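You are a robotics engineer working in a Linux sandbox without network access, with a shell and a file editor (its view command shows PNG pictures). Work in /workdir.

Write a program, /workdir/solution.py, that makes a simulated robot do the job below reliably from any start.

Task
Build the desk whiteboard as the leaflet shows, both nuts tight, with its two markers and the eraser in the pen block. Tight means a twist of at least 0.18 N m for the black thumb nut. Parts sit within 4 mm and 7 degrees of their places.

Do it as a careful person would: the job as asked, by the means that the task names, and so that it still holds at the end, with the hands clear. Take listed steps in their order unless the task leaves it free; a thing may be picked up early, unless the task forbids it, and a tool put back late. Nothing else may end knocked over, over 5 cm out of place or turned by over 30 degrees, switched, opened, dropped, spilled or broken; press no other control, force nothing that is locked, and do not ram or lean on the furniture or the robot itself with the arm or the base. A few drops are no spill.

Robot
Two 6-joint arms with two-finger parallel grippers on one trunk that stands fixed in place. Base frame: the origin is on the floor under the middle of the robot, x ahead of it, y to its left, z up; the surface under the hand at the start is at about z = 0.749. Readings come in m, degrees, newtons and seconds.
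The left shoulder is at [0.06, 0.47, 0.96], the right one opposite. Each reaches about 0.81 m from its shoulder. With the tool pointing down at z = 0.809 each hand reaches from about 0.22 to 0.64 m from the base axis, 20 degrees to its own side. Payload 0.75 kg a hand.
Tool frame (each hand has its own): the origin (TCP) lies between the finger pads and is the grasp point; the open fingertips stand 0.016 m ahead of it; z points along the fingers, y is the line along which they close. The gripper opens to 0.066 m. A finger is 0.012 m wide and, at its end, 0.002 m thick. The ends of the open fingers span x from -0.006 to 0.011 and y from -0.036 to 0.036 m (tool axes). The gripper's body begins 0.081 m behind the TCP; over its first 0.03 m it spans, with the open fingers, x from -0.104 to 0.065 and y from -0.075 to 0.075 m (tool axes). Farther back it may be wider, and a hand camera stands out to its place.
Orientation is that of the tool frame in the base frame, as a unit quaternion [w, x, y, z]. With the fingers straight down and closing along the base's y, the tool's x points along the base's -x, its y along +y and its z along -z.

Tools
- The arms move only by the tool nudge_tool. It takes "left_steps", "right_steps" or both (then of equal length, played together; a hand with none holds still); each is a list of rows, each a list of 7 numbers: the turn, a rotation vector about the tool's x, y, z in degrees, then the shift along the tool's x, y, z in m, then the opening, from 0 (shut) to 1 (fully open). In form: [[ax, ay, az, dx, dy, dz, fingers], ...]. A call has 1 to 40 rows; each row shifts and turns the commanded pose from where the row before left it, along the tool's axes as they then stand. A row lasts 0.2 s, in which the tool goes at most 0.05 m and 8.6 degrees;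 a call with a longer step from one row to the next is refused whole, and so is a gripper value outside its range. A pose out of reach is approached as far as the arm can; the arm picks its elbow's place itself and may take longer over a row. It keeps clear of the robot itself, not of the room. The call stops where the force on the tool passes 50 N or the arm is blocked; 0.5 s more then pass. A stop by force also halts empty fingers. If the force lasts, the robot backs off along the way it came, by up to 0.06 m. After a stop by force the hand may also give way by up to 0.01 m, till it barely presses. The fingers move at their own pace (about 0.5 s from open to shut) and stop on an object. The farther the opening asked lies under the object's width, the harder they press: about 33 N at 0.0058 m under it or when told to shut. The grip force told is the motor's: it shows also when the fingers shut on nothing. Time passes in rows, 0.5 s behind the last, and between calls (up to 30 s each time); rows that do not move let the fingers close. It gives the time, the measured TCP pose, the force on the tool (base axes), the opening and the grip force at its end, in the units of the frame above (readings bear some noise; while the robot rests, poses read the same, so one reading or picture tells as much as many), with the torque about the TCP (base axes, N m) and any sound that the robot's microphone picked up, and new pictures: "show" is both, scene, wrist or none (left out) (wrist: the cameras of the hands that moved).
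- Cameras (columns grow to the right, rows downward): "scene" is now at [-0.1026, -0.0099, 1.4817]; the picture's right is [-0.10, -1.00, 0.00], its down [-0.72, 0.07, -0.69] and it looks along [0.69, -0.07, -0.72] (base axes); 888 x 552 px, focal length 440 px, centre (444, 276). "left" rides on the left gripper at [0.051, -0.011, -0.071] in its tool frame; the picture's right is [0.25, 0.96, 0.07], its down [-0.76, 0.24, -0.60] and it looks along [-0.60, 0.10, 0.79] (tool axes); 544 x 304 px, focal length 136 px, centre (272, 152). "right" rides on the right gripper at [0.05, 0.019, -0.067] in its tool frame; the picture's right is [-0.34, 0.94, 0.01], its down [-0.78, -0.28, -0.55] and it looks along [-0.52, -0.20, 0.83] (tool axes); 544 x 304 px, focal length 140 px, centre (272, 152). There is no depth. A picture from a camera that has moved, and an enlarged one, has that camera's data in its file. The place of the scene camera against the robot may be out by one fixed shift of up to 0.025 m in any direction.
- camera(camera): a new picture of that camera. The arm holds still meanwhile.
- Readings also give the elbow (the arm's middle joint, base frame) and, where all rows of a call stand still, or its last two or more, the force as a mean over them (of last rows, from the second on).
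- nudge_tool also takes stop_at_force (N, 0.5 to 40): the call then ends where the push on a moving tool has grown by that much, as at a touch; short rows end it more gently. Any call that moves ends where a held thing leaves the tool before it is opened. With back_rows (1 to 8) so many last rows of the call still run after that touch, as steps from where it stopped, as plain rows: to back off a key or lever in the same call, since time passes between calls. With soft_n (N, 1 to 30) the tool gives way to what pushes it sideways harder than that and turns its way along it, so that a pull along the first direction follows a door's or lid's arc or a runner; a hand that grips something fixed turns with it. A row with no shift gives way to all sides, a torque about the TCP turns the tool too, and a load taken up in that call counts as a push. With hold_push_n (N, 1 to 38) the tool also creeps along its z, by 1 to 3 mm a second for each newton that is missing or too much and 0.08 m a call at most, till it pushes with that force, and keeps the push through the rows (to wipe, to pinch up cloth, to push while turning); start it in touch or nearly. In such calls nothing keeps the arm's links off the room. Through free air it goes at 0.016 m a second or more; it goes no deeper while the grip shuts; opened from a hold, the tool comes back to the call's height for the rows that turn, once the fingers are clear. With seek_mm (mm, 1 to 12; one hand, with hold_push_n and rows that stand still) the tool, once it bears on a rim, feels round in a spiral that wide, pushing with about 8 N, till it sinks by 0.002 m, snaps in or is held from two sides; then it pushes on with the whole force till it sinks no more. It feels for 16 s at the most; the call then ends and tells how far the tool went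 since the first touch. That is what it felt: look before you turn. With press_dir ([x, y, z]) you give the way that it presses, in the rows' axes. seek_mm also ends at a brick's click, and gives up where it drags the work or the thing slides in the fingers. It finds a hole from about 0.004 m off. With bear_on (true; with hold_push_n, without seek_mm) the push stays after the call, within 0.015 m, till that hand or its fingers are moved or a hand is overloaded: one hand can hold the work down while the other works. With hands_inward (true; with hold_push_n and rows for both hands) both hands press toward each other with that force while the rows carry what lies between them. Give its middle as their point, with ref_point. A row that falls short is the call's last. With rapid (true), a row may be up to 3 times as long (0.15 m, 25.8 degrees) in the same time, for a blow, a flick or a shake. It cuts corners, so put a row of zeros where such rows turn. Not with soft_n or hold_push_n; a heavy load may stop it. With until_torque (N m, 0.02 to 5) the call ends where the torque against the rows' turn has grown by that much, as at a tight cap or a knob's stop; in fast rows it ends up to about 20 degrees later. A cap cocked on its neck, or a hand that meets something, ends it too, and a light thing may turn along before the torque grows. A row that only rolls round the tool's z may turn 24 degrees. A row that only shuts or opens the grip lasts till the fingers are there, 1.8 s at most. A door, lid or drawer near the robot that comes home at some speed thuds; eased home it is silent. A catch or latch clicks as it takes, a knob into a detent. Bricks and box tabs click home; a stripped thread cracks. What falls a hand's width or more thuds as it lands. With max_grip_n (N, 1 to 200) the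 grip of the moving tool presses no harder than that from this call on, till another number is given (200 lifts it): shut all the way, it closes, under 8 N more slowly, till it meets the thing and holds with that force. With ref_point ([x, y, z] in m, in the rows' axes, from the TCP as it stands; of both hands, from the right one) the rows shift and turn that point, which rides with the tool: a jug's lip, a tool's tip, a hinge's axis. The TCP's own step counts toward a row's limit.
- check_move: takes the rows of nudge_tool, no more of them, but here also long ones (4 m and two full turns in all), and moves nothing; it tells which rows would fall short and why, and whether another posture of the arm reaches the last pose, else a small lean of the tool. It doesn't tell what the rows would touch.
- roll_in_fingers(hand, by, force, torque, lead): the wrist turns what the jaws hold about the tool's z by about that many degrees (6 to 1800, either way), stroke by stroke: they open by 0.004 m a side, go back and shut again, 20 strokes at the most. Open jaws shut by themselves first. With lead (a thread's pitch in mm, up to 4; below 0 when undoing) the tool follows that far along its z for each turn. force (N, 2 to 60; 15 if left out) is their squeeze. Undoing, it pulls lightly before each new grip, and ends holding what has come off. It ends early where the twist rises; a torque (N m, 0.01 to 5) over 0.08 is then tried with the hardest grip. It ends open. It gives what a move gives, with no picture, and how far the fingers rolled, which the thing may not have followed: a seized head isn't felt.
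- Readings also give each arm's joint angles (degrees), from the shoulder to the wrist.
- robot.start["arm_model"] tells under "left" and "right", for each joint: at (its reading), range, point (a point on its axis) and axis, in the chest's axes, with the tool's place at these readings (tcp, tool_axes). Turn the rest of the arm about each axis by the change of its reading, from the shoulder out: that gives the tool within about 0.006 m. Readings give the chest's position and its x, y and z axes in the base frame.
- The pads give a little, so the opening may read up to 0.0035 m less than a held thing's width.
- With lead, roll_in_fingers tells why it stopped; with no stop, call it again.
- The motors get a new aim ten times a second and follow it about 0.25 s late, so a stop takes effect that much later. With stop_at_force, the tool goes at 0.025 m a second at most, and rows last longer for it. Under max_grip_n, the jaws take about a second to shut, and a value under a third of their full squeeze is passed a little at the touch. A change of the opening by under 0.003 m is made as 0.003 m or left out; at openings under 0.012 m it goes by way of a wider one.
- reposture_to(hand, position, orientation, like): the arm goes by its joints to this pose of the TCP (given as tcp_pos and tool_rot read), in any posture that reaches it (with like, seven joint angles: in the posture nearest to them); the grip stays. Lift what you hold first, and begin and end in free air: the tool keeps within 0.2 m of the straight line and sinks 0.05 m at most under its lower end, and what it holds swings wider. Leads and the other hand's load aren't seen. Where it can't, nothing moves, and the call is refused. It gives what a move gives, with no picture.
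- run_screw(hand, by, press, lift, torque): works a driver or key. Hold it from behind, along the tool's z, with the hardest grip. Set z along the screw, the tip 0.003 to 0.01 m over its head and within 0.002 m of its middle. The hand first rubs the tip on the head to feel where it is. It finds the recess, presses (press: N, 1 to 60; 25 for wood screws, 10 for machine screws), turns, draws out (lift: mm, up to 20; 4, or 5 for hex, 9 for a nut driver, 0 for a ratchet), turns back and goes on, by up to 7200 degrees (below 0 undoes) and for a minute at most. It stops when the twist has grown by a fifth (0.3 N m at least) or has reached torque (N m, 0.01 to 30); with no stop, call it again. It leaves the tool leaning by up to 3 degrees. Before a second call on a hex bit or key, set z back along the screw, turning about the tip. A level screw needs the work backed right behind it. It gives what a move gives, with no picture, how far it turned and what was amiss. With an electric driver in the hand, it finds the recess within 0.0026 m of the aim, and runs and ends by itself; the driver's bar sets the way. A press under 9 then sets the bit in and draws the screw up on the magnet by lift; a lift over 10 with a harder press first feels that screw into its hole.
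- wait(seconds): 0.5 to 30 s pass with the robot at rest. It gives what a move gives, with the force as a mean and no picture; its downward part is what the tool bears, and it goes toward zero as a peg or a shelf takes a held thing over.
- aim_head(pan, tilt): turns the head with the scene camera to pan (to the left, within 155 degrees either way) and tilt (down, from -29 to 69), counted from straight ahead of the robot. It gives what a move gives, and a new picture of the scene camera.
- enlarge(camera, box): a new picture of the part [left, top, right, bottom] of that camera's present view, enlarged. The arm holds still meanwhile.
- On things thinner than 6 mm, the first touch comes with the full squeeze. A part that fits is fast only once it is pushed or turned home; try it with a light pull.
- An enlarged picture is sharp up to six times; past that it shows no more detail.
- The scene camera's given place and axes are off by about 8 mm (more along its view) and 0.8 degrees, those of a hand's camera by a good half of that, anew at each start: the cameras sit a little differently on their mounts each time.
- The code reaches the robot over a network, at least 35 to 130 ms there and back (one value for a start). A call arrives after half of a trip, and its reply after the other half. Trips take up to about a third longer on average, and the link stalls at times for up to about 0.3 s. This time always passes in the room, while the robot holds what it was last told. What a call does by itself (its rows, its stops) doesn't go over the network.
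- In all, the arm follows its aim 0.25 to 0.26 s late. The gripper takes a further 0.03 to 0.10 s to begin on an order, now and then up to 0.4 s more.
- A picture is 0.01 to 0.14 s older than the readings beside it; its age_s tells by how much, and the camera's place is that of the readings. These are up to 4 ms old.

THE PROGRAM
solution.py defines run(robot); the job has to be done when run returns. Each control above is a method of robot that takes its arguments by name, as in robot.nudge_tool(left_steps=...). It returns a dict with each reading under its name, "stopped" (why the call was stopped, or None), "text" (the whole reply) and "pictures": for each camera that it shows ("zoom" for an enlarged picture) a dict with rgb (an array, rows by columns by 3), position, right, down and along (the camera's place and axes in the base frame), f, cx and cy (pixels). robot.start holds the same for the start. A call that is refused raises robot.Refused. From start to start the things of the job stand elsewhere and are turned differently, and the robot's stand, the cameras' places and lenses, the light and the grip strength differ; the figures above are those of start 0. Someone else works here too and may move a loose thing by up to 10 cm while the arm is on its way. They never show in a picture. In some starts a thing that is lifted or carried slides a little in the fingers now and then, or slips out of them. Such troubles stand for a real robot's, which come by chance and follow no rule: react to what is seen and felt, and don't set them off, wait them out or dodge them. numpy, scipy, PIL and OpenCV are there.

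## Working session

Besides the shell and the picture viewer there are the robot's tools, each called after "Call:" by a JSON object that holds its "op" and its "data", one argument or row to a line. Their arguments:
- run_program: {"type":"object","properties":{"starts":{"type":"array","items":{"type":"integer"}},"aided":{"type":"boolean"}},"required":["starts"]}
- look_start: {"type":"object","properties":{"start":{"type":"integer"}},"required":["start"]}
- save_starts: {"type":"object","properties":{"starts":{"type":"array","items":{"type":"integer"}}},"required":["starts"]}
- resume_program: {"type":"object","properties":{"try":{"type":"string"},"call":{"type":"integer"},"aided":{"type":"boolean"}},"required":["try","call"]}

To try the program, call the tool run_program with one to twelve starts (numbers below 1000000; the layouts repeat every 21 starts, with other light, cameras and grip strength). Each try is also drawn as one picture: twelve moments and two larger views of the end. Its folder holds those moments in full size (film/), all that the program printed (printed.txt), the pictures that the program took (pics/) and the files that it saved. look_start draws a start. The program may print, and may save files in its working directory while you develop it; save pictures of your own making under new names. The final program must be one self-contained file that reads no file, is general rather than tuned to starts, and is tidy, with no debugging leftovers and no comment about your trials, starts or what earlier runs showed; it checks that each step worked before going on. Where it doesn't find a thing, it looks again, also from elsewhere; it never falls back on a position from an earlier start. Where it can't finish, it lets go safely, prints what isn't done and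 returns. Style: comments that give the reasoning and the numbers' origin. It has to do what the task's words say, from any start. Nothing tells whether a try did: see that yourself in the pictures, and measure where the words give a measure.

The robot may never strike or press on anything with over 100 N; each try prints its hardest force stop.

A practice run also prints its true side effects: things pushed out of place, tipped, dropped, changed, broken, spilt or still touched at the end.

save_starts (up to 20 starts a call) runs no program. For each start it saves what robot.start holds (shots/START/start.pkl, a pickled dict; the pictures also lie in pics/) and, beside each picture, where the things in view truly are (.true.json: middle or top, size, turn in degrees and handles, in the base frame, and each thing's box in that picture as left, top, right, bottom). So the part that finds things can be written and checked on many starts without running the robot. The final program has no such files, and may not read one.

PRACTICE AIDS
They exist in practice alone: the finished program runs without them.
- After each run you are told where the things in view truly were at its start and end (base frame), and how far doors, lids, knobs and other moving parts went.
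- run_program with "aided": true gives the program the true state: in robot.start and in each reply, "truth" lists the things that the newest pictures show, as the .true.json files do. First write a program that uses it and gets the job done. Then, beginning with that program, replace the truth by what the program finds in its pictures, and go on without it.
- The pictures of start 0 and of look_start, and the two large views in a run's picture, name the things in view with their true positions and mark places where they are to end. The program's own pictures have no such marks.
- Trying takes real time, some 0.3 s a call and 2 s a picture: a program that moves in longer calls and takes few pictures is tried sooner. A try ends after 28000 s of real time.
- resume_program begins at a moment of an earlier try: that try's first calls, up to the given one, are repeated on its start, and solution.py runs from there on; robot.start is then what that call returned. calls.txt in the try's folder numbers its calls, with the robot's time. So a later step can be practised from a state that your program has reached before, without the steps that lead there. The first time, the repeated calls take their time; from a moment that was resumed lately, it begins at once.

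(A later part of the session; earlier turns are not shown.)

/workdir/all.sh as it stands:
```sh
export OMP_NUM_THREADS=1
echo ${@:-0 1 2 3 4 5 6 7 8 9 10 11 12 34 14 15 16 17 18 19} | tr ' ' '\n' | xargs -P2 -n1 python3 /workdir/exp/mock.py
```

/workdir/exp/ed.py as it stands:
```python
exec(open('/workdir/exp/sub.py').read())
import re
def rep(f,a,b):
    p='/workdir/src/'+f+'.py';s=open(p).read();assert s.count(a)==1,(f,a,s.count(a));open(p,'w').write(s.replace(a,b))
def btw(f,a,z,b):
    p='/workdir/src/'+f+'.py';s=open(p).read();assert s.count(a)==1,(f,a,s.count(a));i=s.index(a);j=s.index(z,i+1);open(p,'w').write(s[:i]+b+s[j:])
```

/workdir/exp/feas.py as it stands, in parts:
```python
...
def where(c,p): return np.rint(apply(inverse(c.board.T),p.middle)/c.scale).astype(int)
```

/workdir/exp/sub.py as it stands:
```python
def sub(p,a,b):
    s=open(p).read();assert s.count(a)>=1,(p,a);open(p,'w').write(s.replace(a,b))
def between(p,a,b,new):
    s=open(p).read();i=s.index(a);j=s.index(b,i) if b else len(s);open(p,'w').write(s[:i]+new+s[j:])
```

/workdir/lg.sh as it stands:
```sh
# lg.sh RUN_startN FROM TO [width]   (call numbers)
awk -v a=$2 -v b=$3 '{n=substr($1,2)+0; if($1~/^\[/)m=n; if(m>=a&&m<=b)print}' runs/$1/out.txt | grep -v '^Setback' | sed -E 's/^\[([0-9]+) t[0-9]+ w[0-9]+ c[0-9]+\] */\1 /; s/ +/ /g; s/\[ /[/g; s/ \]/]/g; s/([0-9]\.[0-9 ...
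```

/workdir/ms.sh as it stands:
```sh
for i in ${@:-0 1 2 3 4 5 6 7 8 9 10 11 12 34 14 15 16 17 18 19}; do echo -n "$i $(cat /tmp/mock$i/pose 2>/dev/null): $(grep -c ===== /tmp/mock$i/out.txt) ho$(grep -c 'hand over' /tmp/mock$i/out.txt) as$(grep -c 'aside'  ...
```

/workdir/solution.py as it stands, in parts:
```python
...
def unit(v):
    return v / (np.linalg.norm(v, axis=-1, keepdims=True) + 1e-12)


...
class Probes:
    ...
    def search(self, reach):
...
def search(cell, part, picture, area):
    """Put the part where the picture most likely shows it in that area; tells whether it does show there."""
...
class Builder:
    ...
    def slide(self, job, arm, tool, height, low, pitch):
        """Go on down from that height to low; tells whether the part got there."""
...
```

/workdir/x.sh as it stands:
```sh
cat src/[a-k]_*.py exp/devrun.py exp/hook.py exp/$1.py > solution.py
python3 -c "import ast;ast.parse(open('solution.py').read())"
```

```bash
cd /workdir; cat > /tmp/e.py <<'E'
exec(open('/workdir/exp/ed.py').read())
btw('h_plan','        lost = np.where(shown','    def takings','''        behind = np.interp(unit(cameras[:, None, :3, 3] - keys)[..., 2], (0.88, 0.96), (0, 1))
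        return (np.where(shown, 1.5, 6) * hidden + 1.5 * behind).mean(1)

''')
E
python3 /tmp/e.py; sh x.sh full; cat > strip.py <<'E'
# python3 strip.py -> tidy solution.py
import glob,re
s=''.join(open(f).read() for f in sorted(glob.glob('/workdir/src/[a-k]_*.py')))
s=''.join(l for l in s.splitlines(True) if not l.rstrip().endswith('#DEV'))
compile(s,'s','exec');assert not re.search(r'DEV|\.say\(|fitlog|globals\(|traceback|pickle|\.tag\b|self\.log\(',s),re.findall(r'.*(?:DEV|\.say\(|fitlog|globals\(|traceback|pickle|\.tag\b|self\.log\().*',s)
import sys
open(sys.argv[1] if sys.argv[1:] else '/workdir/solution.py','w').write(s)
E
python3 strip.py /tmp/final.py; wc /tmp/final.py; sed -n 1,40p /tmp/final.py; python3 -m pyflakes /tmp/final.py 2>&1 | head -3; (time sh all.sh) 2>&1 | tail -3; sh ms.sh
```

```text
  2900  18824 145784 /tmp/final.py
import collections
import itertools
import math

import cv2
import numpy as np
from scipy.spatial.transform import Rotation

cv2.setNumThreads(1)

# ----------------------------------------------------------------------------
# Geometry. Lengths are in mm and angles in radians, except at the robot's
# interface. A pose is a 4x4 matrix; a twist is (shift, rotation vector) in
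# world axes, about the origin of the pose that it is applied to.
# ----------------------------------------------------------------------------
DEG = math.pi / 180
EX, EY, EZ = np.eye(3)


def rx(a):
    c, s = math.cos(a), math.sin(a)
    return np.array([[1.0, 0, 0], [0, c, -s], [0, s, c]])


def ry(a):
    c, s = math.cos(a), math.sin(a)
    return np.array([[c, 0, s], [0, 1.0, 0], [-s, 0, c]])


def rz(a):
    c, s = math.cos(a), math.sin(a)
    return np.array([[c, -s, 0], [s, c, 0], [0, 0, 1.0]])


def rotation(v):
    return cv2.Rodrigues(np.asarray(v, float))[0]


def rotation_vector(R):
    return Rotation.from_matrix(R).as_rotvec()
python3.13: No module named pyflakes
Still running in the background as job /tmp/bash_jobs.1000/5c4278c46719 (pid 26147).
```

```bash
cd /workdir; tail -n +44 /tmp/bash_jobs.1000/5c4278c46719/stdout; echo; for i in 0 1 3 7 12 14 19; do echo -n "$i: "; awk '/=====/{st=substr($6,1,2) substr($7,1,2)} /  build /&&$7!="inf"{c[st]=$7; if(!(st in s)){s[st]=1;o[n++]=st}} END{for(i=0;i<n;i++)printf "%s %s ",o[i],c[o[i]]; print ""}' /tmp/mock$i/out.txt; done
```

```text
user	17m9.203s
sys	1m39.577s
0 : 14 ho5 as0 sw 72/30 136/0 c40] | 1 : 14 ho9 as0 sw 40/30 56/30 c60] | 2 : 14 ho6 as1 sw 72/30 88/15 c44] | 3 : 14 ho5 as1 sw 80/15 72/30 c36] | 4 : 14 ho3 as0 sw 136/0 48/30 c32] | 5 : 14 ho8 as0 sw 64/30 72/30 c37] | 6 : 14 ho6 as0 sw 120/15 48/45 c43] | 7 : 14 ho9 as1 sw 72/30 56/45 c56] | 8 : 14 ho4 as1 sw 72/30 136/0 c42] | 9 : 14 ho7 as1 sw 64/30 104/15 c44] | 10 : 14 ho6 as0 sw 80/30 64/15 c40] | 11 : 14 ho8 as1 sw 72/30 80/30 c40] | 12 : 14 ho6 as0 sw 88/30 120/15 c42] | 34 : 14 ho8 as1 sw 56/30 72/30 c35] | 14 : 14 ho10 as1 sw 56/45 72/30 c163] | 15 : 14 ho7 as0 sw 88/15 64/45 c37] | 16 : 14 ho4 as1 sw 136/0 64/45 c35] | 17 : 14 ho7 as2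 sw 56/45 80/15 c139] | 18 : 14 ho7 as1 sw 80/15 64/15 c44] | 19 : 14 ho8 as1 sw 56/60 72/15 c119] | 
0: lepo 1.3 ripo 0.8 lora 3.1 co 4.0 upra 2.6 pa 1.6 ba 1.4 si 1.3 lenu 1.2 rinu 0.8 bl 1.4 er 3.6 blma 1.1 rema 1.2 
1: lepo 1.0 ripo 1.0 lora 3.4 co 4.1 upra 3.3 pa 5.5 ba 2.3 si 2.2 lenu 5.7 rinu 1.3 bl 2.2 er 5.5 blma 1.1 rema 4.1 
3:  1.9 lepo 0.8 ripo 0.8 lora 3.1 co 3.5 upra 3.4 pa 3.5 ba 1.3 si 1.3 lenu 1.3 rinu 1.0 bl 1.2 er 4.0 blma 0.8 rema 1.2 
7: lepo 0.9 ripo 1.0 lora 3.8 co 3.8 upra 3.5 pa 3.7 ba 1.2 si 2.0 lenu 1.2 rinu 1.3 bl 2.2 er 4.9 blma 1.2 rema 3.9 
12: lepo 0.8 ripo 0.8 lora 2.5 co 3.8 upra 2.7 pa 2.2 ba 0.9 si 1.3 lenu 1.0 rinu 1.1 bl 1.9 er 3.9 blma 1.1 rema 1.4 
14:  3.5 lepo 1.9 ripo 1.0 lora 4.1 co 5.7 upra 2.9 pa 7.7 ba 3.8 si 2.0 lenu 1.2 rinu 1.1 bl 2.7 er 4.1 blma 1.1 rema 4.0 
19: lepo 4.8 ripo 1.0 lora 3.1 co 6.7 upra 2.8 pa 2.9 ba 1.1 si 4.7 lenu 3.0 rinu 1.0 bl 4.5 er 3.8 blma 1.3 rema 3.8 
```

```bash
cd /workdir; cp -r src bak/src_run038
```

```text
(no output)
```

Call:
{"op": "run_program", "data": {
  "starts": [125,130,120,121,115,140,133,114,129,131]
}}

```text
start 125: the program ran to its end; ended at 1191 s after 813 calls; force stops 0; side effects: none; picture: runs/038_start125/film.png
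truly, at the start (base frame, m): grooved post middle [0.599, 0.397, 0.869], turned 0.0 degrees; grooved post middle [0.521, 0.393, 0.869], turned 179.0 degrees; cross rail middle [0.515, 0.315, 0.778], turned -176.0 degrees; cork strip middle [0.515, -0.225, 0.779], turned -160.0 degrees; cross rail middle [0.506, 0.284, 0.778], turned -177.0 degrees; white panel middle [0.531, -0.28, 0.813], turned -177.0 degrees; top bar middle [0.499, 0.232, 0.777], turned -180.0 degrees; yellow sign middle [0.344, -0.072, 0.763], turned 53.0 degrees; pen block middle [0.4, 0.076, 0.775], turned 79.0 degrees; slim blue marker middle [0.378, 0.387, 0.82], turned 69.0 degrees; slim red marker middle [0.442, 0.39, 0.82], turned 37.0 degrees; green eraser middle [0.451, -0.065, 0.777], turned 11.0 degrees; black thumb nut middle [0.539, -0.34, 0.76], turned 45.0 degrees; black thumb nut middle [0.425, -0.177, 0.769], turned 41.0 degrees; framing board middle [0.517, 0.049, 0.771], turned -87.0 degrees; memo board foot middle [0.575, 0.052, 0.782], turned -87.0 degrees
truly, at the end (base frame, m): grooved post middle [0.617, -0.064, 0.884], turned -87.0 degrees; grooved post middle [0.604, 0.171, 0.884], turned 93.0 degrees; cross rail middle [0.611, 0.053, 0.809], turned -87.0 degrees; cork strip middle [0.611, 0.053, 0.833], turned 93.0 degrees; cross rail middle [0.61, 0.054, 0.858], turned 93.0 degrees; white panel middle [0.547, -0.144, 0.773], turned 179.0 degrees; top bar middle [0.499, 0.232, 0.777], turned -180.0 degrees; yellow sign middle [0.343, -0.072, 0.763], turned 53.0 degrees; pen block middle [0.4, 0.076, 0.775], turned 79.0 degrees; slim blue marker middle [0.379, 0.387, 0.82], turned 69.0 degrees; slim red marker middle [0.442, 0.39, 0.82], turned 37.0 degrees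; green eraser middle [0.451, -0.061, 0.777], turned 15.0 degrees; black thumb nut middle [0.539, -0.34, 0.76], turned 45.0 degrees
truly, parts that move: plus key slides from 0 (shut) to 2 (open) mm: -0 at the start, -0 to -0 on the way, -0 at the end

start 130: the program ran to its end; ended at 1812 s after 1260 calls; force stops 0; side effects: none; picture: runs/038_start130/film.png
truly, at the start (base frame, m): grooved post middle [0.466, 0.411, 0.858], turned -92.0 degrees; grooved post middle [0.391, 0.428, 0.858], turned -85.0 degrees; cross rail middle [0.387, 0.364, 0.772], turned -169.0 degrees; cork strip middle [0.435, -0.145, 0.773], turned -174.0 degrees; cross rail middle [0.379, 0.319, 0.772], turned -169.0 degrees; white panel middle [0.442, -0.205, 0.805], turned 173.0 degrees; top bar middle [0.4, 0.282, 0.772], turned -169.0 degrees; yellow sign middle [0.388, -0.098, 0.773], turned -82.0 degrees; pen block middle [0.315, 0.1, 0.77], turned 92.0 degrees; slim blue marker middle [0.317, 0.419, 0.812], turned -157.0 degrees; slim red marker middle [0.257, 0.413, 0.812], turned 164.0 degrees; green eraser middle [0.276, -0.186, 0.769], turned -140.0 degrees; black thumb nut middle [0.25, 0.042, 0.755], turned -61.0 degrees; black thumb nut middle [0.513, -0.072, 0.764], turned 87.0 degrees; framing board middle [0.408, 0.104, 0.766], turned -84.0 degrees; memo board foot middle [0.463, 0.11, 0.776], turned -84.0 degrees
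truly, at the end (base frame, m): grooved post middle [0.483, 0.224, 0.873], turned 94.0 degrees; grooved post middle [0.507, 0.003, 0.873], turned -86.0 degrees; cross rail middle [0.495, 0.113, 0.847], turned -84.0 degrees; cork strip middle [0.495, 0.114, 0.825], turned -84.0 degrees; cross rail middle [0.495, 0.113, 0.802], turned -84.0 degrees; white panel middle [0.495, 0.114, 0.902], turned -84.0 degrees; top bar middle [0.496, 0.113, 0.957], turned 96.0 degrees; yellow sign middle [0.495, 0.112, 0.97], turned -84.0 degrees; pen block middle [0.431, 0.106, 0.784], turned -84.0 degrees; slim blue marker middle [0.425, 0.157, 0.827], turned -66.0 degrees; slim red marker middle [0.429, 0.121, 0.827], turned 132.0 degrees; green eraser middle [0.435, 0.07, 0.801], turned 96.0 degrees; black thumb nut middle [0.483, 0.227, 0.969], turned 166.0 degrees; black thumb nut middle [0.508, 0.0, 0.969], turned -83.0 degrees; small whiteboard middle [0.543, 0.662, 0.752], turned -81.0 degrees

start 120: the program ran to its end; ended at 2448 s after 1587 calls; force stops 0; side effects: none; picture: runs/038_start120/film.png
truly, at the start (base frame, m): grooved post middle [0.547, 0.4, 0.857], turned -85.0 degrees; grooved post middle [0.446, 0.401, 0.857], turned -169.0 degrees; cross rail middle [0.432, 0.339, 0.769], turned -172.0 degrees; cork strip middle [0.499, -0.196, 0.769], turned -175.0 degrees; cross rail middle [0.451, 0.278, 0.769], turned 8.0 degrees; white panel middle [0.504, -0.258, 0.802], turned -175.0 degrees; top bar middle [0.45, 0.234, 0.768], turned -171.0 degrees; yellow sign middle [0.408, -0.167, 0.77], turned -154.0 degrees; pen block middle [0.369, 0.101, 0.766], turned -78.0 degrees; slim blue marker middle [0.333, 0.383, 0.81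], turned -91.0 degrees; slim red marker middle [0.395, 0.388, 0.81], turned 119.0 degrees; green eraser middle [0.428, -0.103, 0.768], turned 30.0 degrees; black thumb nut middle [0.534, -0.229, 0.76], turned 81.0 degrees; black thumb nut middle [0.426, 0.163, 0.76], turned 83.0 degrees; framing board middle [0.478, 0.06, 0.762], turned -85.0 degrees; memo board foot middle [0.535, 0.065, 0.772], turned -85.0 degrees
truly, at the end (base frame, m): grooved post middle [0.577, -0.046, 0.872], turned -88.0 degrees; grooved post middle [0.56, 0.182, 0.872], turned 92.0 degrees; cross rail middle [0.569, 0.068, 0.846], turned -85.0 degrees; cork strip middle [0.569, 0.068, 0.822], turned -85.0 degrees; cross rail middle [0.569, 0.067, 0.799], turned 95.0 degrees; white panel middle [0.569, 0.068, 0.902], turned 95.0 degrees; top bar middle [0.568, 0.068, 0.959], turned 95.0 degrees; yellow sign middle [0.569, 0.068, 0.972], turned -86.0 degrees; pen block middle [0.502, 0.062, 0.781], turned -86.0 degrees; slim blue marker middle [0.498, 0.115, 0.825], turned -159.0 degrees; slim red marker middle [0.501, 0.077, 0.825], turned 95.0 degrees; green eraser middle [0.504, 0.025, 0.798], turned -85.0 degrees; black thumb nut middle [0.577, -0.049, 0.972], turned -55.0 degrees; black thumb nut middle [0.56, 0.185, 0.972], turned -176.0 degrees
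truly, parts that move: plus key slides from 0 (shut) to 2 (open) mm: -0 at the start, -0 to -0 on the way, -0 at the end

start 121: the program ran to its end; ended at 2285 s after 1456 calls; force stops 0; side effects: none; picture: runs/038_start121/film.png
truly, at the start (base frame, m): grooved post middle [0.462, 0.439, 0.862], turned -82.0 degrees; grooved post middle [0.416, 0.427, 0.862], turned -174.0 degrees; cross rail middle [0.39, 0.36, 0.775], turned -171.0 degrees; cork strip middle [0.462, -0.158, 0.775], turned -174.0 degrees; cross rail middle [0.408, 0.321, 0.775], turned -174.0 degrees; white panel middle [0.469, -0.219, 0.808], turned 7.0 degrees; top bar middle [0.403, 0.281, 0.774], turned -179.0 degrees; yellow sign middle [0.365, -0.107, 0.776], turned -66.0 degrees; pen block middle [0.289, 0.112, 0.772], turned 120.0 degrees; slim blue marker middle [0.34, 0.419, 0.815], turned 137.0 degrees; slim red marker middle [0.279, 0.412, 0.815], turned -75.0 degrees; green eraser middle [0.451, -0.124, 0.774], turned -158.0 degrees; black thumb nut middle [0.594, -0.242, 0.766], turned -108.0 degrees; black thumb nut middle [0.366, -0.256, 0.766], turned -86.0 degrees; framing board middle [0.434, 0.096, 0.768], turned -84.0 degrees; memo board foot middle [0.49, 0.102, 0.778], turned -84.0 degrees
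truly, at the end (base frame, m): grooved post middle [0.536, -0.007, 0.877], turned -85.0 degrees; grooved post middle [0.51, 0.219, 0.877], turned 95.0 degrees; cross rail middle [0.523, 0.105, 0.805], turned -84.0 degrees; cork strip middle [0.523, 0.106, 0.828], turned -84.0 degrees; cross rail middle [0.523, 0.106, 0.851], turned -84.0 degrees; white panel middle [0.523, 0.106, 0.907], turned 96.0 degrees; top bar middle [0.524, 0.106, 0.963], turned 96.0 degrees; yellow sign middle [0.523, 0.106, 0.977], turned -84.0 degrees; pen block middle [0.456, 0.099, 0.787], turned -84.0 degrees; slim blue marker middle [0.451, 0.151, 0.83], turned 89.0 degrees; slim red marker middle [0.455, 0.114, 0.831], turned -99.0 degrees; green eraser middle [0.461, 0.062, 0.804], turned 96.0 degrees; black thumb nut middle [0.536, -0.01, 0.976], turned 103.0 degrees; black thumb nut middle [0.51, 0.222, 0.976], turned 106.0 degrees; small whiteboard middle [0.536, 0.668, 0.754], turned -138.0 degrees

start 115: the program ran to its end; ended at 2103 s after 1427 calls; force stops 0; side effects: none; picture: runs/038_start115/film.png
truly, at the start (base frame, m): grooved post middle [0.567, 0.329, 0.864], turned -6.0 degrees; grooved post middle [0.466, 0.336, 0.864], turned -169.0 degrees; cross rail middle [0.459, 0.303, 0.774], turned 179.0 degrees; cork strip middle [0.413, -0.244, 0.778], turned 174.0 degrees; cross rail middle [0.464, 0.244, 0.777], turned 167.0 degrees; white panel middle [0.423, -0.302, 0.811], turned -169.0 degrees; top bar middle [0.464, 0.177, 0.776], turned 179.0 degrees; yellow sign middle [0.343, -0.123, 0.778], turned -126.0 degrees; pen block middle [0.338, 0.044, 0.774], turned 74.0 degrees; slim blue marker middle [0.416, 0.344, 0.818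], turned 104.0 degrees; slim red marker middle [0.355, 0.35, 0.818], turned 43.0 degrees; green eraser middle [0.246, -0.221, 0.768], turned 90.0 degrees; black thumb nut middle [0.399, -0.022, 0.768], turned 175.0 degrees; black thumb nut middle [0.263, -0.053, 0.76], turned 170.0 degrees; framing board middle [0.439, 0.009, 0.77], turned -96.0 degrees; memo board foot middle [0.496, 0.004, 0.781], turned -96.0 degrees
truly, at the end (base frame, m): grooved post middle [0.541, 0.114, 0.879], turned 82.0 degrees; grooved post middle [0.519, -0.112, 0.879], turned -98.0 degrees; cross rail middle [0.53, 0.001, 0.854], turned 85.0 degrees; cork strip middle [0.53, 0.0, 0.83], turned -95.0 degrees; cross rail middle [0.53, 0.001, 0.807], turned -95.0 degrees; white panel middle [0.53, 0.001, 0.91], turned -95.0 degrees; top bar middle [0.53, 0.001, 0.966], turned 85.0 degrees; yellow sign middle [0.53, 0.001, 0.979], turned -95.0 degrees; pen block middle [0.463, 0.007, 0.789], turned -95.0 degrees; slim blue marker middle [0.469, 0.059, 0.833], turned -172.0 degrees; slim red marker middle [0.465, 0.021, 0.833], turned -14.0 degrees; green eraser middle [0.461, -0.03, 0.806], turned -95.0 degrees; black thumb nut middle [0.541, 0.116, 0.978], turned 109.0 degrees; black thumb nut middle [0.519, -0.115, 0.978], turned -65.0 degrees
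truly, parts that move: top desk drawer slides from 0 (shut) to 340 (open) mm: 0 at the start, 0 to 0 on the way, 0 at the end

start 140: the program ran to its end; ended at 2428 s after 1511 calls; force stops 0; side effects: none; picture: runs/038_start140/film.png
truly, at the start (base frame, m): grooved post middle [0.571, 0.267, 0.858], turned -87.0 degrees; grooved post middle [0.494, 0.262, 0.858], turned -176.0 degrees; cross rail middle [0.475, 0.217, 0.77], turned -178.0 degrees; cork strip middle [0.508, -0.35, 0.77], turned -179.0 degrees; cross rail middle [0.461, 0.169, 0.77], turned 170.0 degrees; white panel middle [0.518, -0.392, 0.804], turned -176.0 degrees; top bar middle [0.497, 0.111, 0.769], turned -178.0 degrees; yellow sign middle [0.386, -0.243, 0.775], turned 94.0 degrees; pen block middle [0.394, -0.079, 0.767], turned -71.0 degrees; slim blue marker middle [0.356, 0.253, 0.811], turned 44.0 degrees; slim red marker middle [0.418, 0.257, 0.811], turned -128.0 degrees; green eraser middle [0.623, -0.271, 0.769], turned -166.0 degrees; black thumb nut middle [0.667, -0.18, 0.754], turned -92.0 degrees; black thumb nut middle [0.54, -0.46, 0.752], turned -141.0 degrees; framing board middle [0.497, -0.073, 0.763], turned -86.0 degrees; memo board foot middle [0.554, -0.069, 0.774], turned -86.0 degrees
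truly, at the end (base frame, m): grooved post middle [0.595, -0.181, 0.873], turned -89.0 degrees; grooved post middle [0.58, 0.048, 0.873], turned 92.0 degrees; cross rail middle [0.588, -0.067, 0.847], turned -86.0 degrees; cork strip middle [0.588, -0.067, 0.824], turned -86.0 degrees; cross rail middle [0.588, -0.067, 0.8], turned -86.0 degrees; white panel middle [0.587, -0.067, 0.904], turned -86.0 degrees; top bar middle [0.588, -0.067, 0.96], turned 94.0 degrees; yellow sign middle [0.588, -0.068, 0.973], turned -86.0 degrees; pen block middle [0.519, -0.071, 0.782], turned -86.0 degrees; slim blue marker middle [0.516, -0.018, 0.826], turned -20.0 degrees; slim red marker middle [0.518, -0.056, 0.826], turned 161.0 degrees; green eraser middle [0.522, -0.109, 0.799], turned -86.0 degrees; black thumb nut middle [0.58, 0.051, 0.973], turned 165.0 degrees; black thumb nut middle [0.595, -0.184, 0.973], turned 116.0 degrees; minus key middle [0.494, 0.74, 0.761], slid to -0.0 (shut 0.0, open 0.002); times key middle [0.516, 0.727, 0.761], slid to -0.0 (shut 0.0, open 0.002)
truly, parts that move: minus key slides from 0 (shut) to 2 (open) mm: -0 at the start, -0 to -0 on the way, -0 at the end; times key slides from 0 (shut) to 2 (open) mm: -0 at the start, -0 to -0 on the way, -0 at the end; divide key slides from 0 (shut) to 2 (open) mm: -0 at the start, -0 to -0 on the way, -0 at the end

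start 133: the program ran to its end; ended at 2397 s after 1413 calls; force stops 0; side effects: none; picture: runs/038_start133/film.png
truly, at the start (base frame, m): grooved post middle [0.581, 0.335, 0.853], turned 107.0 degrees; grooved post middle [0.508, 0.357, 0.853], turned -176.0 degrees; cross rail middle [0.492, 0.299, 0.765], turned -176.0 degrees; cork strip middle [0.532, -0.217, 0.766], turned -177.0 degrees; cross rail middle [0.485, 0.258, 0.765], turned -169.0 degrees; white panel middle [0.531, -0.296, 0.799], turned 23.0 degrees; top bar middle [0.492, 0.204, 0.764], turned -167.0 degrees; yellow sign middle [0.399, -0.147, 0.77], turned 94.0 degrees; pen block middle [0.381, 0.024, 0.762], turned 111.0 degrees; slim blue marker middle [0.431, 0.352, 0.806], turned 46.0 degrees; slim red marker middle [0.37, 0.348, 0.806], turned 145.0 degrees; green eraser middle [0.693, -0.182, 0.761], turned -39.0 degrees; black thumb nut middle [0.495, -0.183, 0.756], turned 102.0 degrees; black thumb nut middle [0.435, -0.139, 0.756], turned 177.0 degrees; framing board middle [0.51, 0.023, 0.758], turned -86.0 degrees; memo board foot middle [0.567, 0.027, 0.769], turned -86.0 degrees
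truly, at the end (base frame, m): grooved post middle [0.608, -0.086, 0.868], turned -89.0 degrees; grooved post middle [0.593, 0.143, 0.868], turned 91.0 degrees; cross rail middle [0.6, 0.029, 0.842], turned -86.0 degrees; cork strip middle [0.6, 0.029, 0.819], turned -86.0 degrees; cross rail middle [0.6, 0.029, 0.795], turned 94.0 degrees; white panel middle [0.6, 0.029, 0.899], turned 94.0 degrees; top bar middle [0.6, 0.03, 0.955], turned 94.0 degrees; yellow sign middle [0.601, 0.03, 0.969], turned 94.0 degrees; pen block middle [0.533, 0.025, 0.777], turned -86.0 degrees; slim blue marker middle [0.431, 0.352, 0.806], turned 46.0 degrees; slim red marker middle [0.37, 0.348, 0.806], turned 144.0 degrees; green eraser middle [0.696, -0.182, 0.761], turned -39.0 degrees; black thumb nut middle [0.608, -0.089, 0.968], turned 50.0 degrees; black thumb nut middle [0.593, 0.146, 0.968], turned -160.0 degrees
truly, parts that move: plus key slides from 0 (shut) to 2 (open) mm: -0 at the start, -0 to -0 on the way, -0 at the end

start 114: the program ran to its end; ended at 1954 s after 1397 calls; force stops 0; side effects: none; picture: runs/038_start114/film.png
truly, at the start (base frame, m): grooved post middle [0.498, 0.289, 0.861], turned 98.0 degrees; grooved post middle [0.419, 0.282, 0.861], turned -175.0 degrees; cross rail middle [0.393, 0.219, 0.769], turned 9.0 degrees; cork strip middle [0.47, -0.324, 0.77], turned -160.0 degrees; cross rail middle [0.409, 0.172, 0.769], turned -175.0 degrees; white panel middle [0.459, -0.395, 0.805], turned -175.0 degrees; top bar middle [0.413, 0.123, 0.768], turned -175.0 degrees; pen block middle [0.377, -0.083, 0.766], turned -87.0 degrees; slim blue marker middle [0.276, 0.27, 0.812], turned -56.0 degrees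; slim red marker middle [0.34, 0.276, 0.812], turned -145.0 degrees; green eraser middle [0.279, -0.136, 0.768], turned 71.0 degrees; black thumb nut middle [0.327, -0.16, 0.76], turned -120.0 degrees; black thumb nut middle [0.6, -0.215, 0.76], turned 44.0 degrees; framing board middle [0.43, -0.065, 0.762], turned -85.0 degrees; memo board foot middle [0.489, -0.06, 0.773], turned -85.0 degrees
truly, at the end (base frame, m): grooved post middle [0.515, 0.063, 0.877], turned 93.0 degrees; grooved post middle [0.534, -0.174, 0.877], turned -88.0 degrees; cross rail middle [0.525, -0.056, 0.801], turned -85.0 degrees; cork strip middle [0.525, -0.056, 0.825], turned 95.0 degrees; cross rail middle [0.525, -0.056, 0.85], turned 95.0 degrees; white panel middle [0.524, -0.056, 0.908], turned -85.0 degrees; top bar middle [0.525, -0.056, 0.967], turned 95.0 degrees; yellow sign middle [0.525, -0.056, 0.981], turned -85.0 degrees; pen block middle [0.455, -0.062, 0.782], turned -85.0 degrees; slim blue marker middle [0.45, -0.007, 0.828], turned -106.0 degrees; slim red marker middle [0.453, -0.047, 0.828], turned 178.0 degrees; green eraser middle [0.458, -0.101, 0.8], turned -85.0 degrees; black thumb nut middle [0.534, -0.177, 0.98], turned 177.0 degrees; black thumb nut middle [0.515, 0.066, 0.98], turned -137.0 degrees; small whiteboard middle [0.558, 0.5, 0.747], turned -77.0 degrees; plus key middle [0.509, 0.732, 0.76], slid to -0.0 (shut 0.0, open 0.002)
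truly, parts that move: plus key slides from 0 (shut) to 2 (open) mm: -0 at the start, -0 to -0 on the way, -0 at the end; minus key slides from 0 (shut) to 2 (open) mm: -0 at the start, -0 to -0 on the way, -0 at the end; left cabinet drawer slides from 0 (shut) to 330 (open) mm: 0 at the start, 0 to 0 on the way, 0 at the end

start 129: the program ran to its end; ended at 2117 s after 1443 calls; force stops 0; side effects: none; picture: runs/038_start129/film.png
truly, at the start (base frame, m): grooved post middle [0.546, 0.376, 0.866], turned 178.0 degrees; grooved post middle [0.466, 0.379, 0.866], turned -92.0 degrees; cross rail middle [0.441, 0.333, 0.774], turned 175.0 degrees; cork strip middle [0.416, -0.228, 0.775], turned -158.0 degrees; cross rail middle [0.449, 0.289, 0.774], turned 177.0 degrees; white panel middle [0.422, -0.3, 0.81], turned 178.0 degrees; top bar middle [0.441, 0.221, 0.773], turned 178.0 degrees; yellow sign middle [0.3, -0.063, 0.775], turned -134.0 degrees; pen block middle [0.337, 0.097, 0.771], turned -69.0 degrees; slim blue marker middle [0.323, 0.384, 0.817], turned 76.0 degrees; slim red marker middle [0.387, 0.382, 0.817], turned -85.0 degrees; green eraser middle [0.494, -0.34, 0.773], turned -5.0 degrees; black thumb nut middle [0.25, -0.178, 0.761], turned 87.0 degrees; black thumb nut middle [0.568, -0.144, 0.765], turned 175.0 degrees; framing board middle [0.434, 0.033, 0.767], turned -92.0 degrees; memo board foot middle [0.494, 0.03, 0.778], turned -92.0 degrees
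truly, at the end (base frame, m): grooved post middle [0.524, -0.09, 0.882], turned -95.0 degrees; grooved post middle [0.533, 0.148, 0.882], turned 86.0 degrees; cross rail middle [0.528, 0.029, 0.855], turned -92.0 degrees; cork strip middle [0.528, 0.03, 0.83], turned 88.0 degrees; cross rail middle [0.528, 0.029, 0.806], turned -92.0 degrees; white panel middle [0.528, 0.03, 0.914], turned -92.0 degrees; top bar middle [0.529, 0.029, 0.972], turned 88.0 degrees; yellow sign middle [0.528, 0.03, 0.986], turned -92.0 degrees; pen block middle [0.457, 0.032, 0.787], turned -92.0 degrees; slim blue marker middle [0.459, 0.088, 0.833], turned 22.0 degrees; slim red marker middle [0.458, 0.048, 0.833], turned -143.0 degrees; green eraser middle [0.457, -0.007, 0.805], turned 88.0 degrees; black thumb nut middle [0.524, -0.093, 0.986], turned 67.0 degrees; black thumb nut middle [0.533, 0.151, 0.986], turned -42.0 degrees; small whiteboard middle [0.615, 0.575, 0.753], turned -90.0 degrees
truly, parts that move: plus key slides from 0 (shut) to 2 (open) mm: -0 at the start, -0 to -0 on the way, -0 at the end; minus key slides from 0 (shut) to 2 (open) mm: -0 at the start, -0 to -0 on the way, -0 at the end; times key slides from 0 (shut) to 2 (open) mm: -0 at the start, -0 to -0 on the way, -0 at the end

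start 131: the program ran to its end; ended at 2197 s after 1441 calls; force stops 0; side effects: none; picture: runs/038_start131/film.png
truly, at the start (base frame, m): grooved post middle [0.592, 0.334, 0.859], turned 176.0 degrees; grooved post middle [0.513, 0.339, 0.859], turned 175.0 degrees; cross rail middle [0.488, 0.292, 0.768], turned 180.0 degrees; cork strip middle [0.461, -0.273, 0.768], turned -164.0 degrees; cross rail middle [0.486, 0.232, 0.768], turned 1.0 degrees; white panel middle [0.451, -0.337, 0.803], turned 176.0 degrees; top bar middle [0.497, 0.182, 0.767], turned -169.0 degrees; yellow sign middle [0.52, -0.297, 0.769], turned 175.0 degrees; pen block middle [0.316, 0.042, 0.765], turned -95.0 degrees; slim blue marker middle [0.369, 0.348, 0.81], turned 80.0 degrees; slim red marker middle [0.434, 0.344, 0.81], turned -84.0 degrees; green eraser middle [0.4, -0.131, 0.767], turned -31.0 degrees; black thumb nut middle [0.48, -0.228, 0.758], turned 9.0 degrees; black thumb nut middle [0.43, 0.092, 0.758], turned 130.0 degrees; framing board middle [0.471, -0.006, 0.76], turned -94.0 degrees; memo board foot middle [0.531, -0.009, 0.772], turned -94.0 degrees
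truly, at the end (base frame, m): grooved post middle [0.558, -0.13, 0.875], turned -96.0 degrees; grooved post middle [0.573, 0.107, 0.875], turned 84.0 degrees; cross rail middle [0.565, -0.012, 0.848], turned -93.0 degrees; cork strip middle [0.565, -0.011, 0.823], turned 87.0 degrees; cross rail middle [0.565, -0.012, 0.799], turned -94.0 degrees; white panel middle [0.565, -0.011, 0.907], turned 87.0 degrees; top bar middle [0.566, -0.012, 0.965], turned 86.0 degrees; yellow sign middle [0.566, -0.012, 0.979], turned -94.0 degrees; pen block middle [0.495, -0.007, 0.78], turned -93.0 degrees; slim blue marker middle [0.499, 0.048, 0.826], turned 11.0 degrees; slim red marker middle [0.496, 0.01, 0.826], turned -137.0 degrees; green eraser middle [0.493, -0.046, 0.798], turned 87.0 degrees; black thumb nut middle [0.557, -0.133, 0.979], turned 119.0 degrees; black thumb nut middle [0.573, 0.11, 0.979], turned -107.0 degrees
truly, parts that move: plus key slides from 0 (shut) to 2 (open) mm: -0 at the start, -0 to -0 on the way, -0 at the end; minus key slides from 0 (shut) to 2 (open) mm: -0 at the start, -0 to -0 on the way, -0 at the end; top desk drawer slides from 0 (shut) to 340 (open) mm: 0 at the start, 0 to 0 on the way, 0 at the end
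```

```bash
cd /workdir; ls; ls runs | tail -12
```

```text
all.sh
bak
data
det.sh
exp
lg.sh
mon.sh
ms.sh
pics
runs
shots
show.py
solution.py
src
st.sh
start0
strip.py
v
x.sh
037_start124
037_start127
038_start114
038_start115
038_start120
038_start121
038_start125
038_start129
038_start130
038_start131
038_start133
038_start140
```

```bash
cd /workdir; for r in runs/038_*; do echo "== $r"; awk '/=====/{st=$6" "$7} /SETBACK|CRASH/{print st": "$0}' $r/out.txt | cut -c1-220; done
```

```text
== runs/038_start114
sign : [771 t933 w1226 c138] SETBACK the right wrist does not turn over command_any:1040 < travel:1115 < go:1425 < bring:2707 < build_in:2831 < step:2850 < <lambda>:2959 < persist:2922
== runs/038_start115
upper rail: [502 t705 w953 c99] SETBACK the rail is not in its place step:2855 < <lambda>:2959 < persist:2922
== runs/038_start120
cork : [360 t474 w641 c73] SETBACK the left wrist does not turn over command_any:1040 < travel:1115 < go:1425 < bring:2707 < build_in:2831 < step:2850 < <lambda>:2959 < persist:2922
== runs/038_start121
right nut: [1135 t1889 w3145 c154] SETBACK the nut does not come tight tighten:2687 < step:2857 < <lambda>:2959 < persist:2922
== runs/038_start125
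panel : [532 t690 w907 c95] SETBACK the right arm was stopped: stopped in row 6 (right hand): the held thing left the tool; the commanded pose is now the measured one heed:1049 < send:1015 < follow:1069 < travel:1117 < g
panel : [550 t711 w936 c103] SETBACK the panel is not where it was seen inspect:1892 < fetch:2812 < step:2850 < <lambda>:2959 < persist:2922
panel : [582 t759 w996 c116] SETBACK the panel is not where it was seen inspect:1892 < build_in:2829 < step:2850 < <lambda>:2959 < persist:2922
panel : [613 t811 w1060 c131] SETBACK the panel is not where it was seen inspect:1892 < build_in:2829 < step:2850 < <lambda>:2959 < persist:2922
panel : [716 t1002 w1280 c190] SETBACK no grip on the panel leads to its place take:2414 < bring:2692 < build_in:2831 < step:2850 < <lambda>:2959 < persist:2922
panel : [747 t1053 w1333 c204] SETBACK the panel is not where it was seen inspect:1892 < build_in:2829 < step:2850 < <lambda>:2959 < persist:2922
panel : [810 t1183 w1463 c238] SETBACK the panel is not where it was seen inspect:1892 < build_in:2829 < step:2850 < <lambda>:2959 < persist:2922
== runs/038_start129
== runs/038_start130
== runs/038_start131
== runs/038_start133
eraser : [1310 t2199 w3276 c185] SETBACK no grip on the eraser leads to its place take:2414 < bring:2692 < build_in:2831 < step:2850 < <lambda>:2959 < persist:2922
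eraser : [1328 t2233 w3311 c199] SETBACK no grip on the eraser leads to its place take:2414 < bring:2692 < build_in:2831 < step:2850 < <lambda>:2959 < persist:2922
eraser : [1345 t2260 w3345 c213] SETBACK no grip on the eraser leads to its place take:2414 < bring:2692 < build_in:2831 < step:2850 < <lambda>:2959 < persist:2922
eraser : [1360 t2287 w3380 c229] SETBACK no grip on the eraser leads to its place take:2414 < bring:2692 < build_in:2831 < step:2850 < <lambda>:2959 < persist:2922
eraser : [1377 t2318 w3419 c244] SETBACK no grip on the eraser leads to its place take:2414 < bring:2692 < build_in:2831 < step:2850 < <lambda>:2959 < persist:2922
eraser : [1393 t2346 w3460 c262] SETBACK no grip on the eraser leads to its place take:2414 < bring:2692 < build_in:2831 < step:2850 < <lambda>:2959 < persist:2922
eraser : [1410 t2378 w3496 c276] SETBACK no grip on the eraser leads to its place take:2414 < bring:2692 < build_in:2831 < step:2850 < <lambda>:2959 < persist:2922
== runs/038_start140
```

```bash
cd /workdir; sh lg.sh 038_start125 panel 2>/dev/null | cut -c1-230 | head -90; ls runs/038_start125 | head -40
```

```text
calls.txt
case
film
film.png
fit
log.pkl
out.txt
pics
printed.txt
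solution.py
state_cal_82.pkl
state_cork_408.pkl
state_left_post_140.pkl
state_lower_rail_320.pkl
state_right_post_217.pkl
state_upper_rail_507.pkl
```

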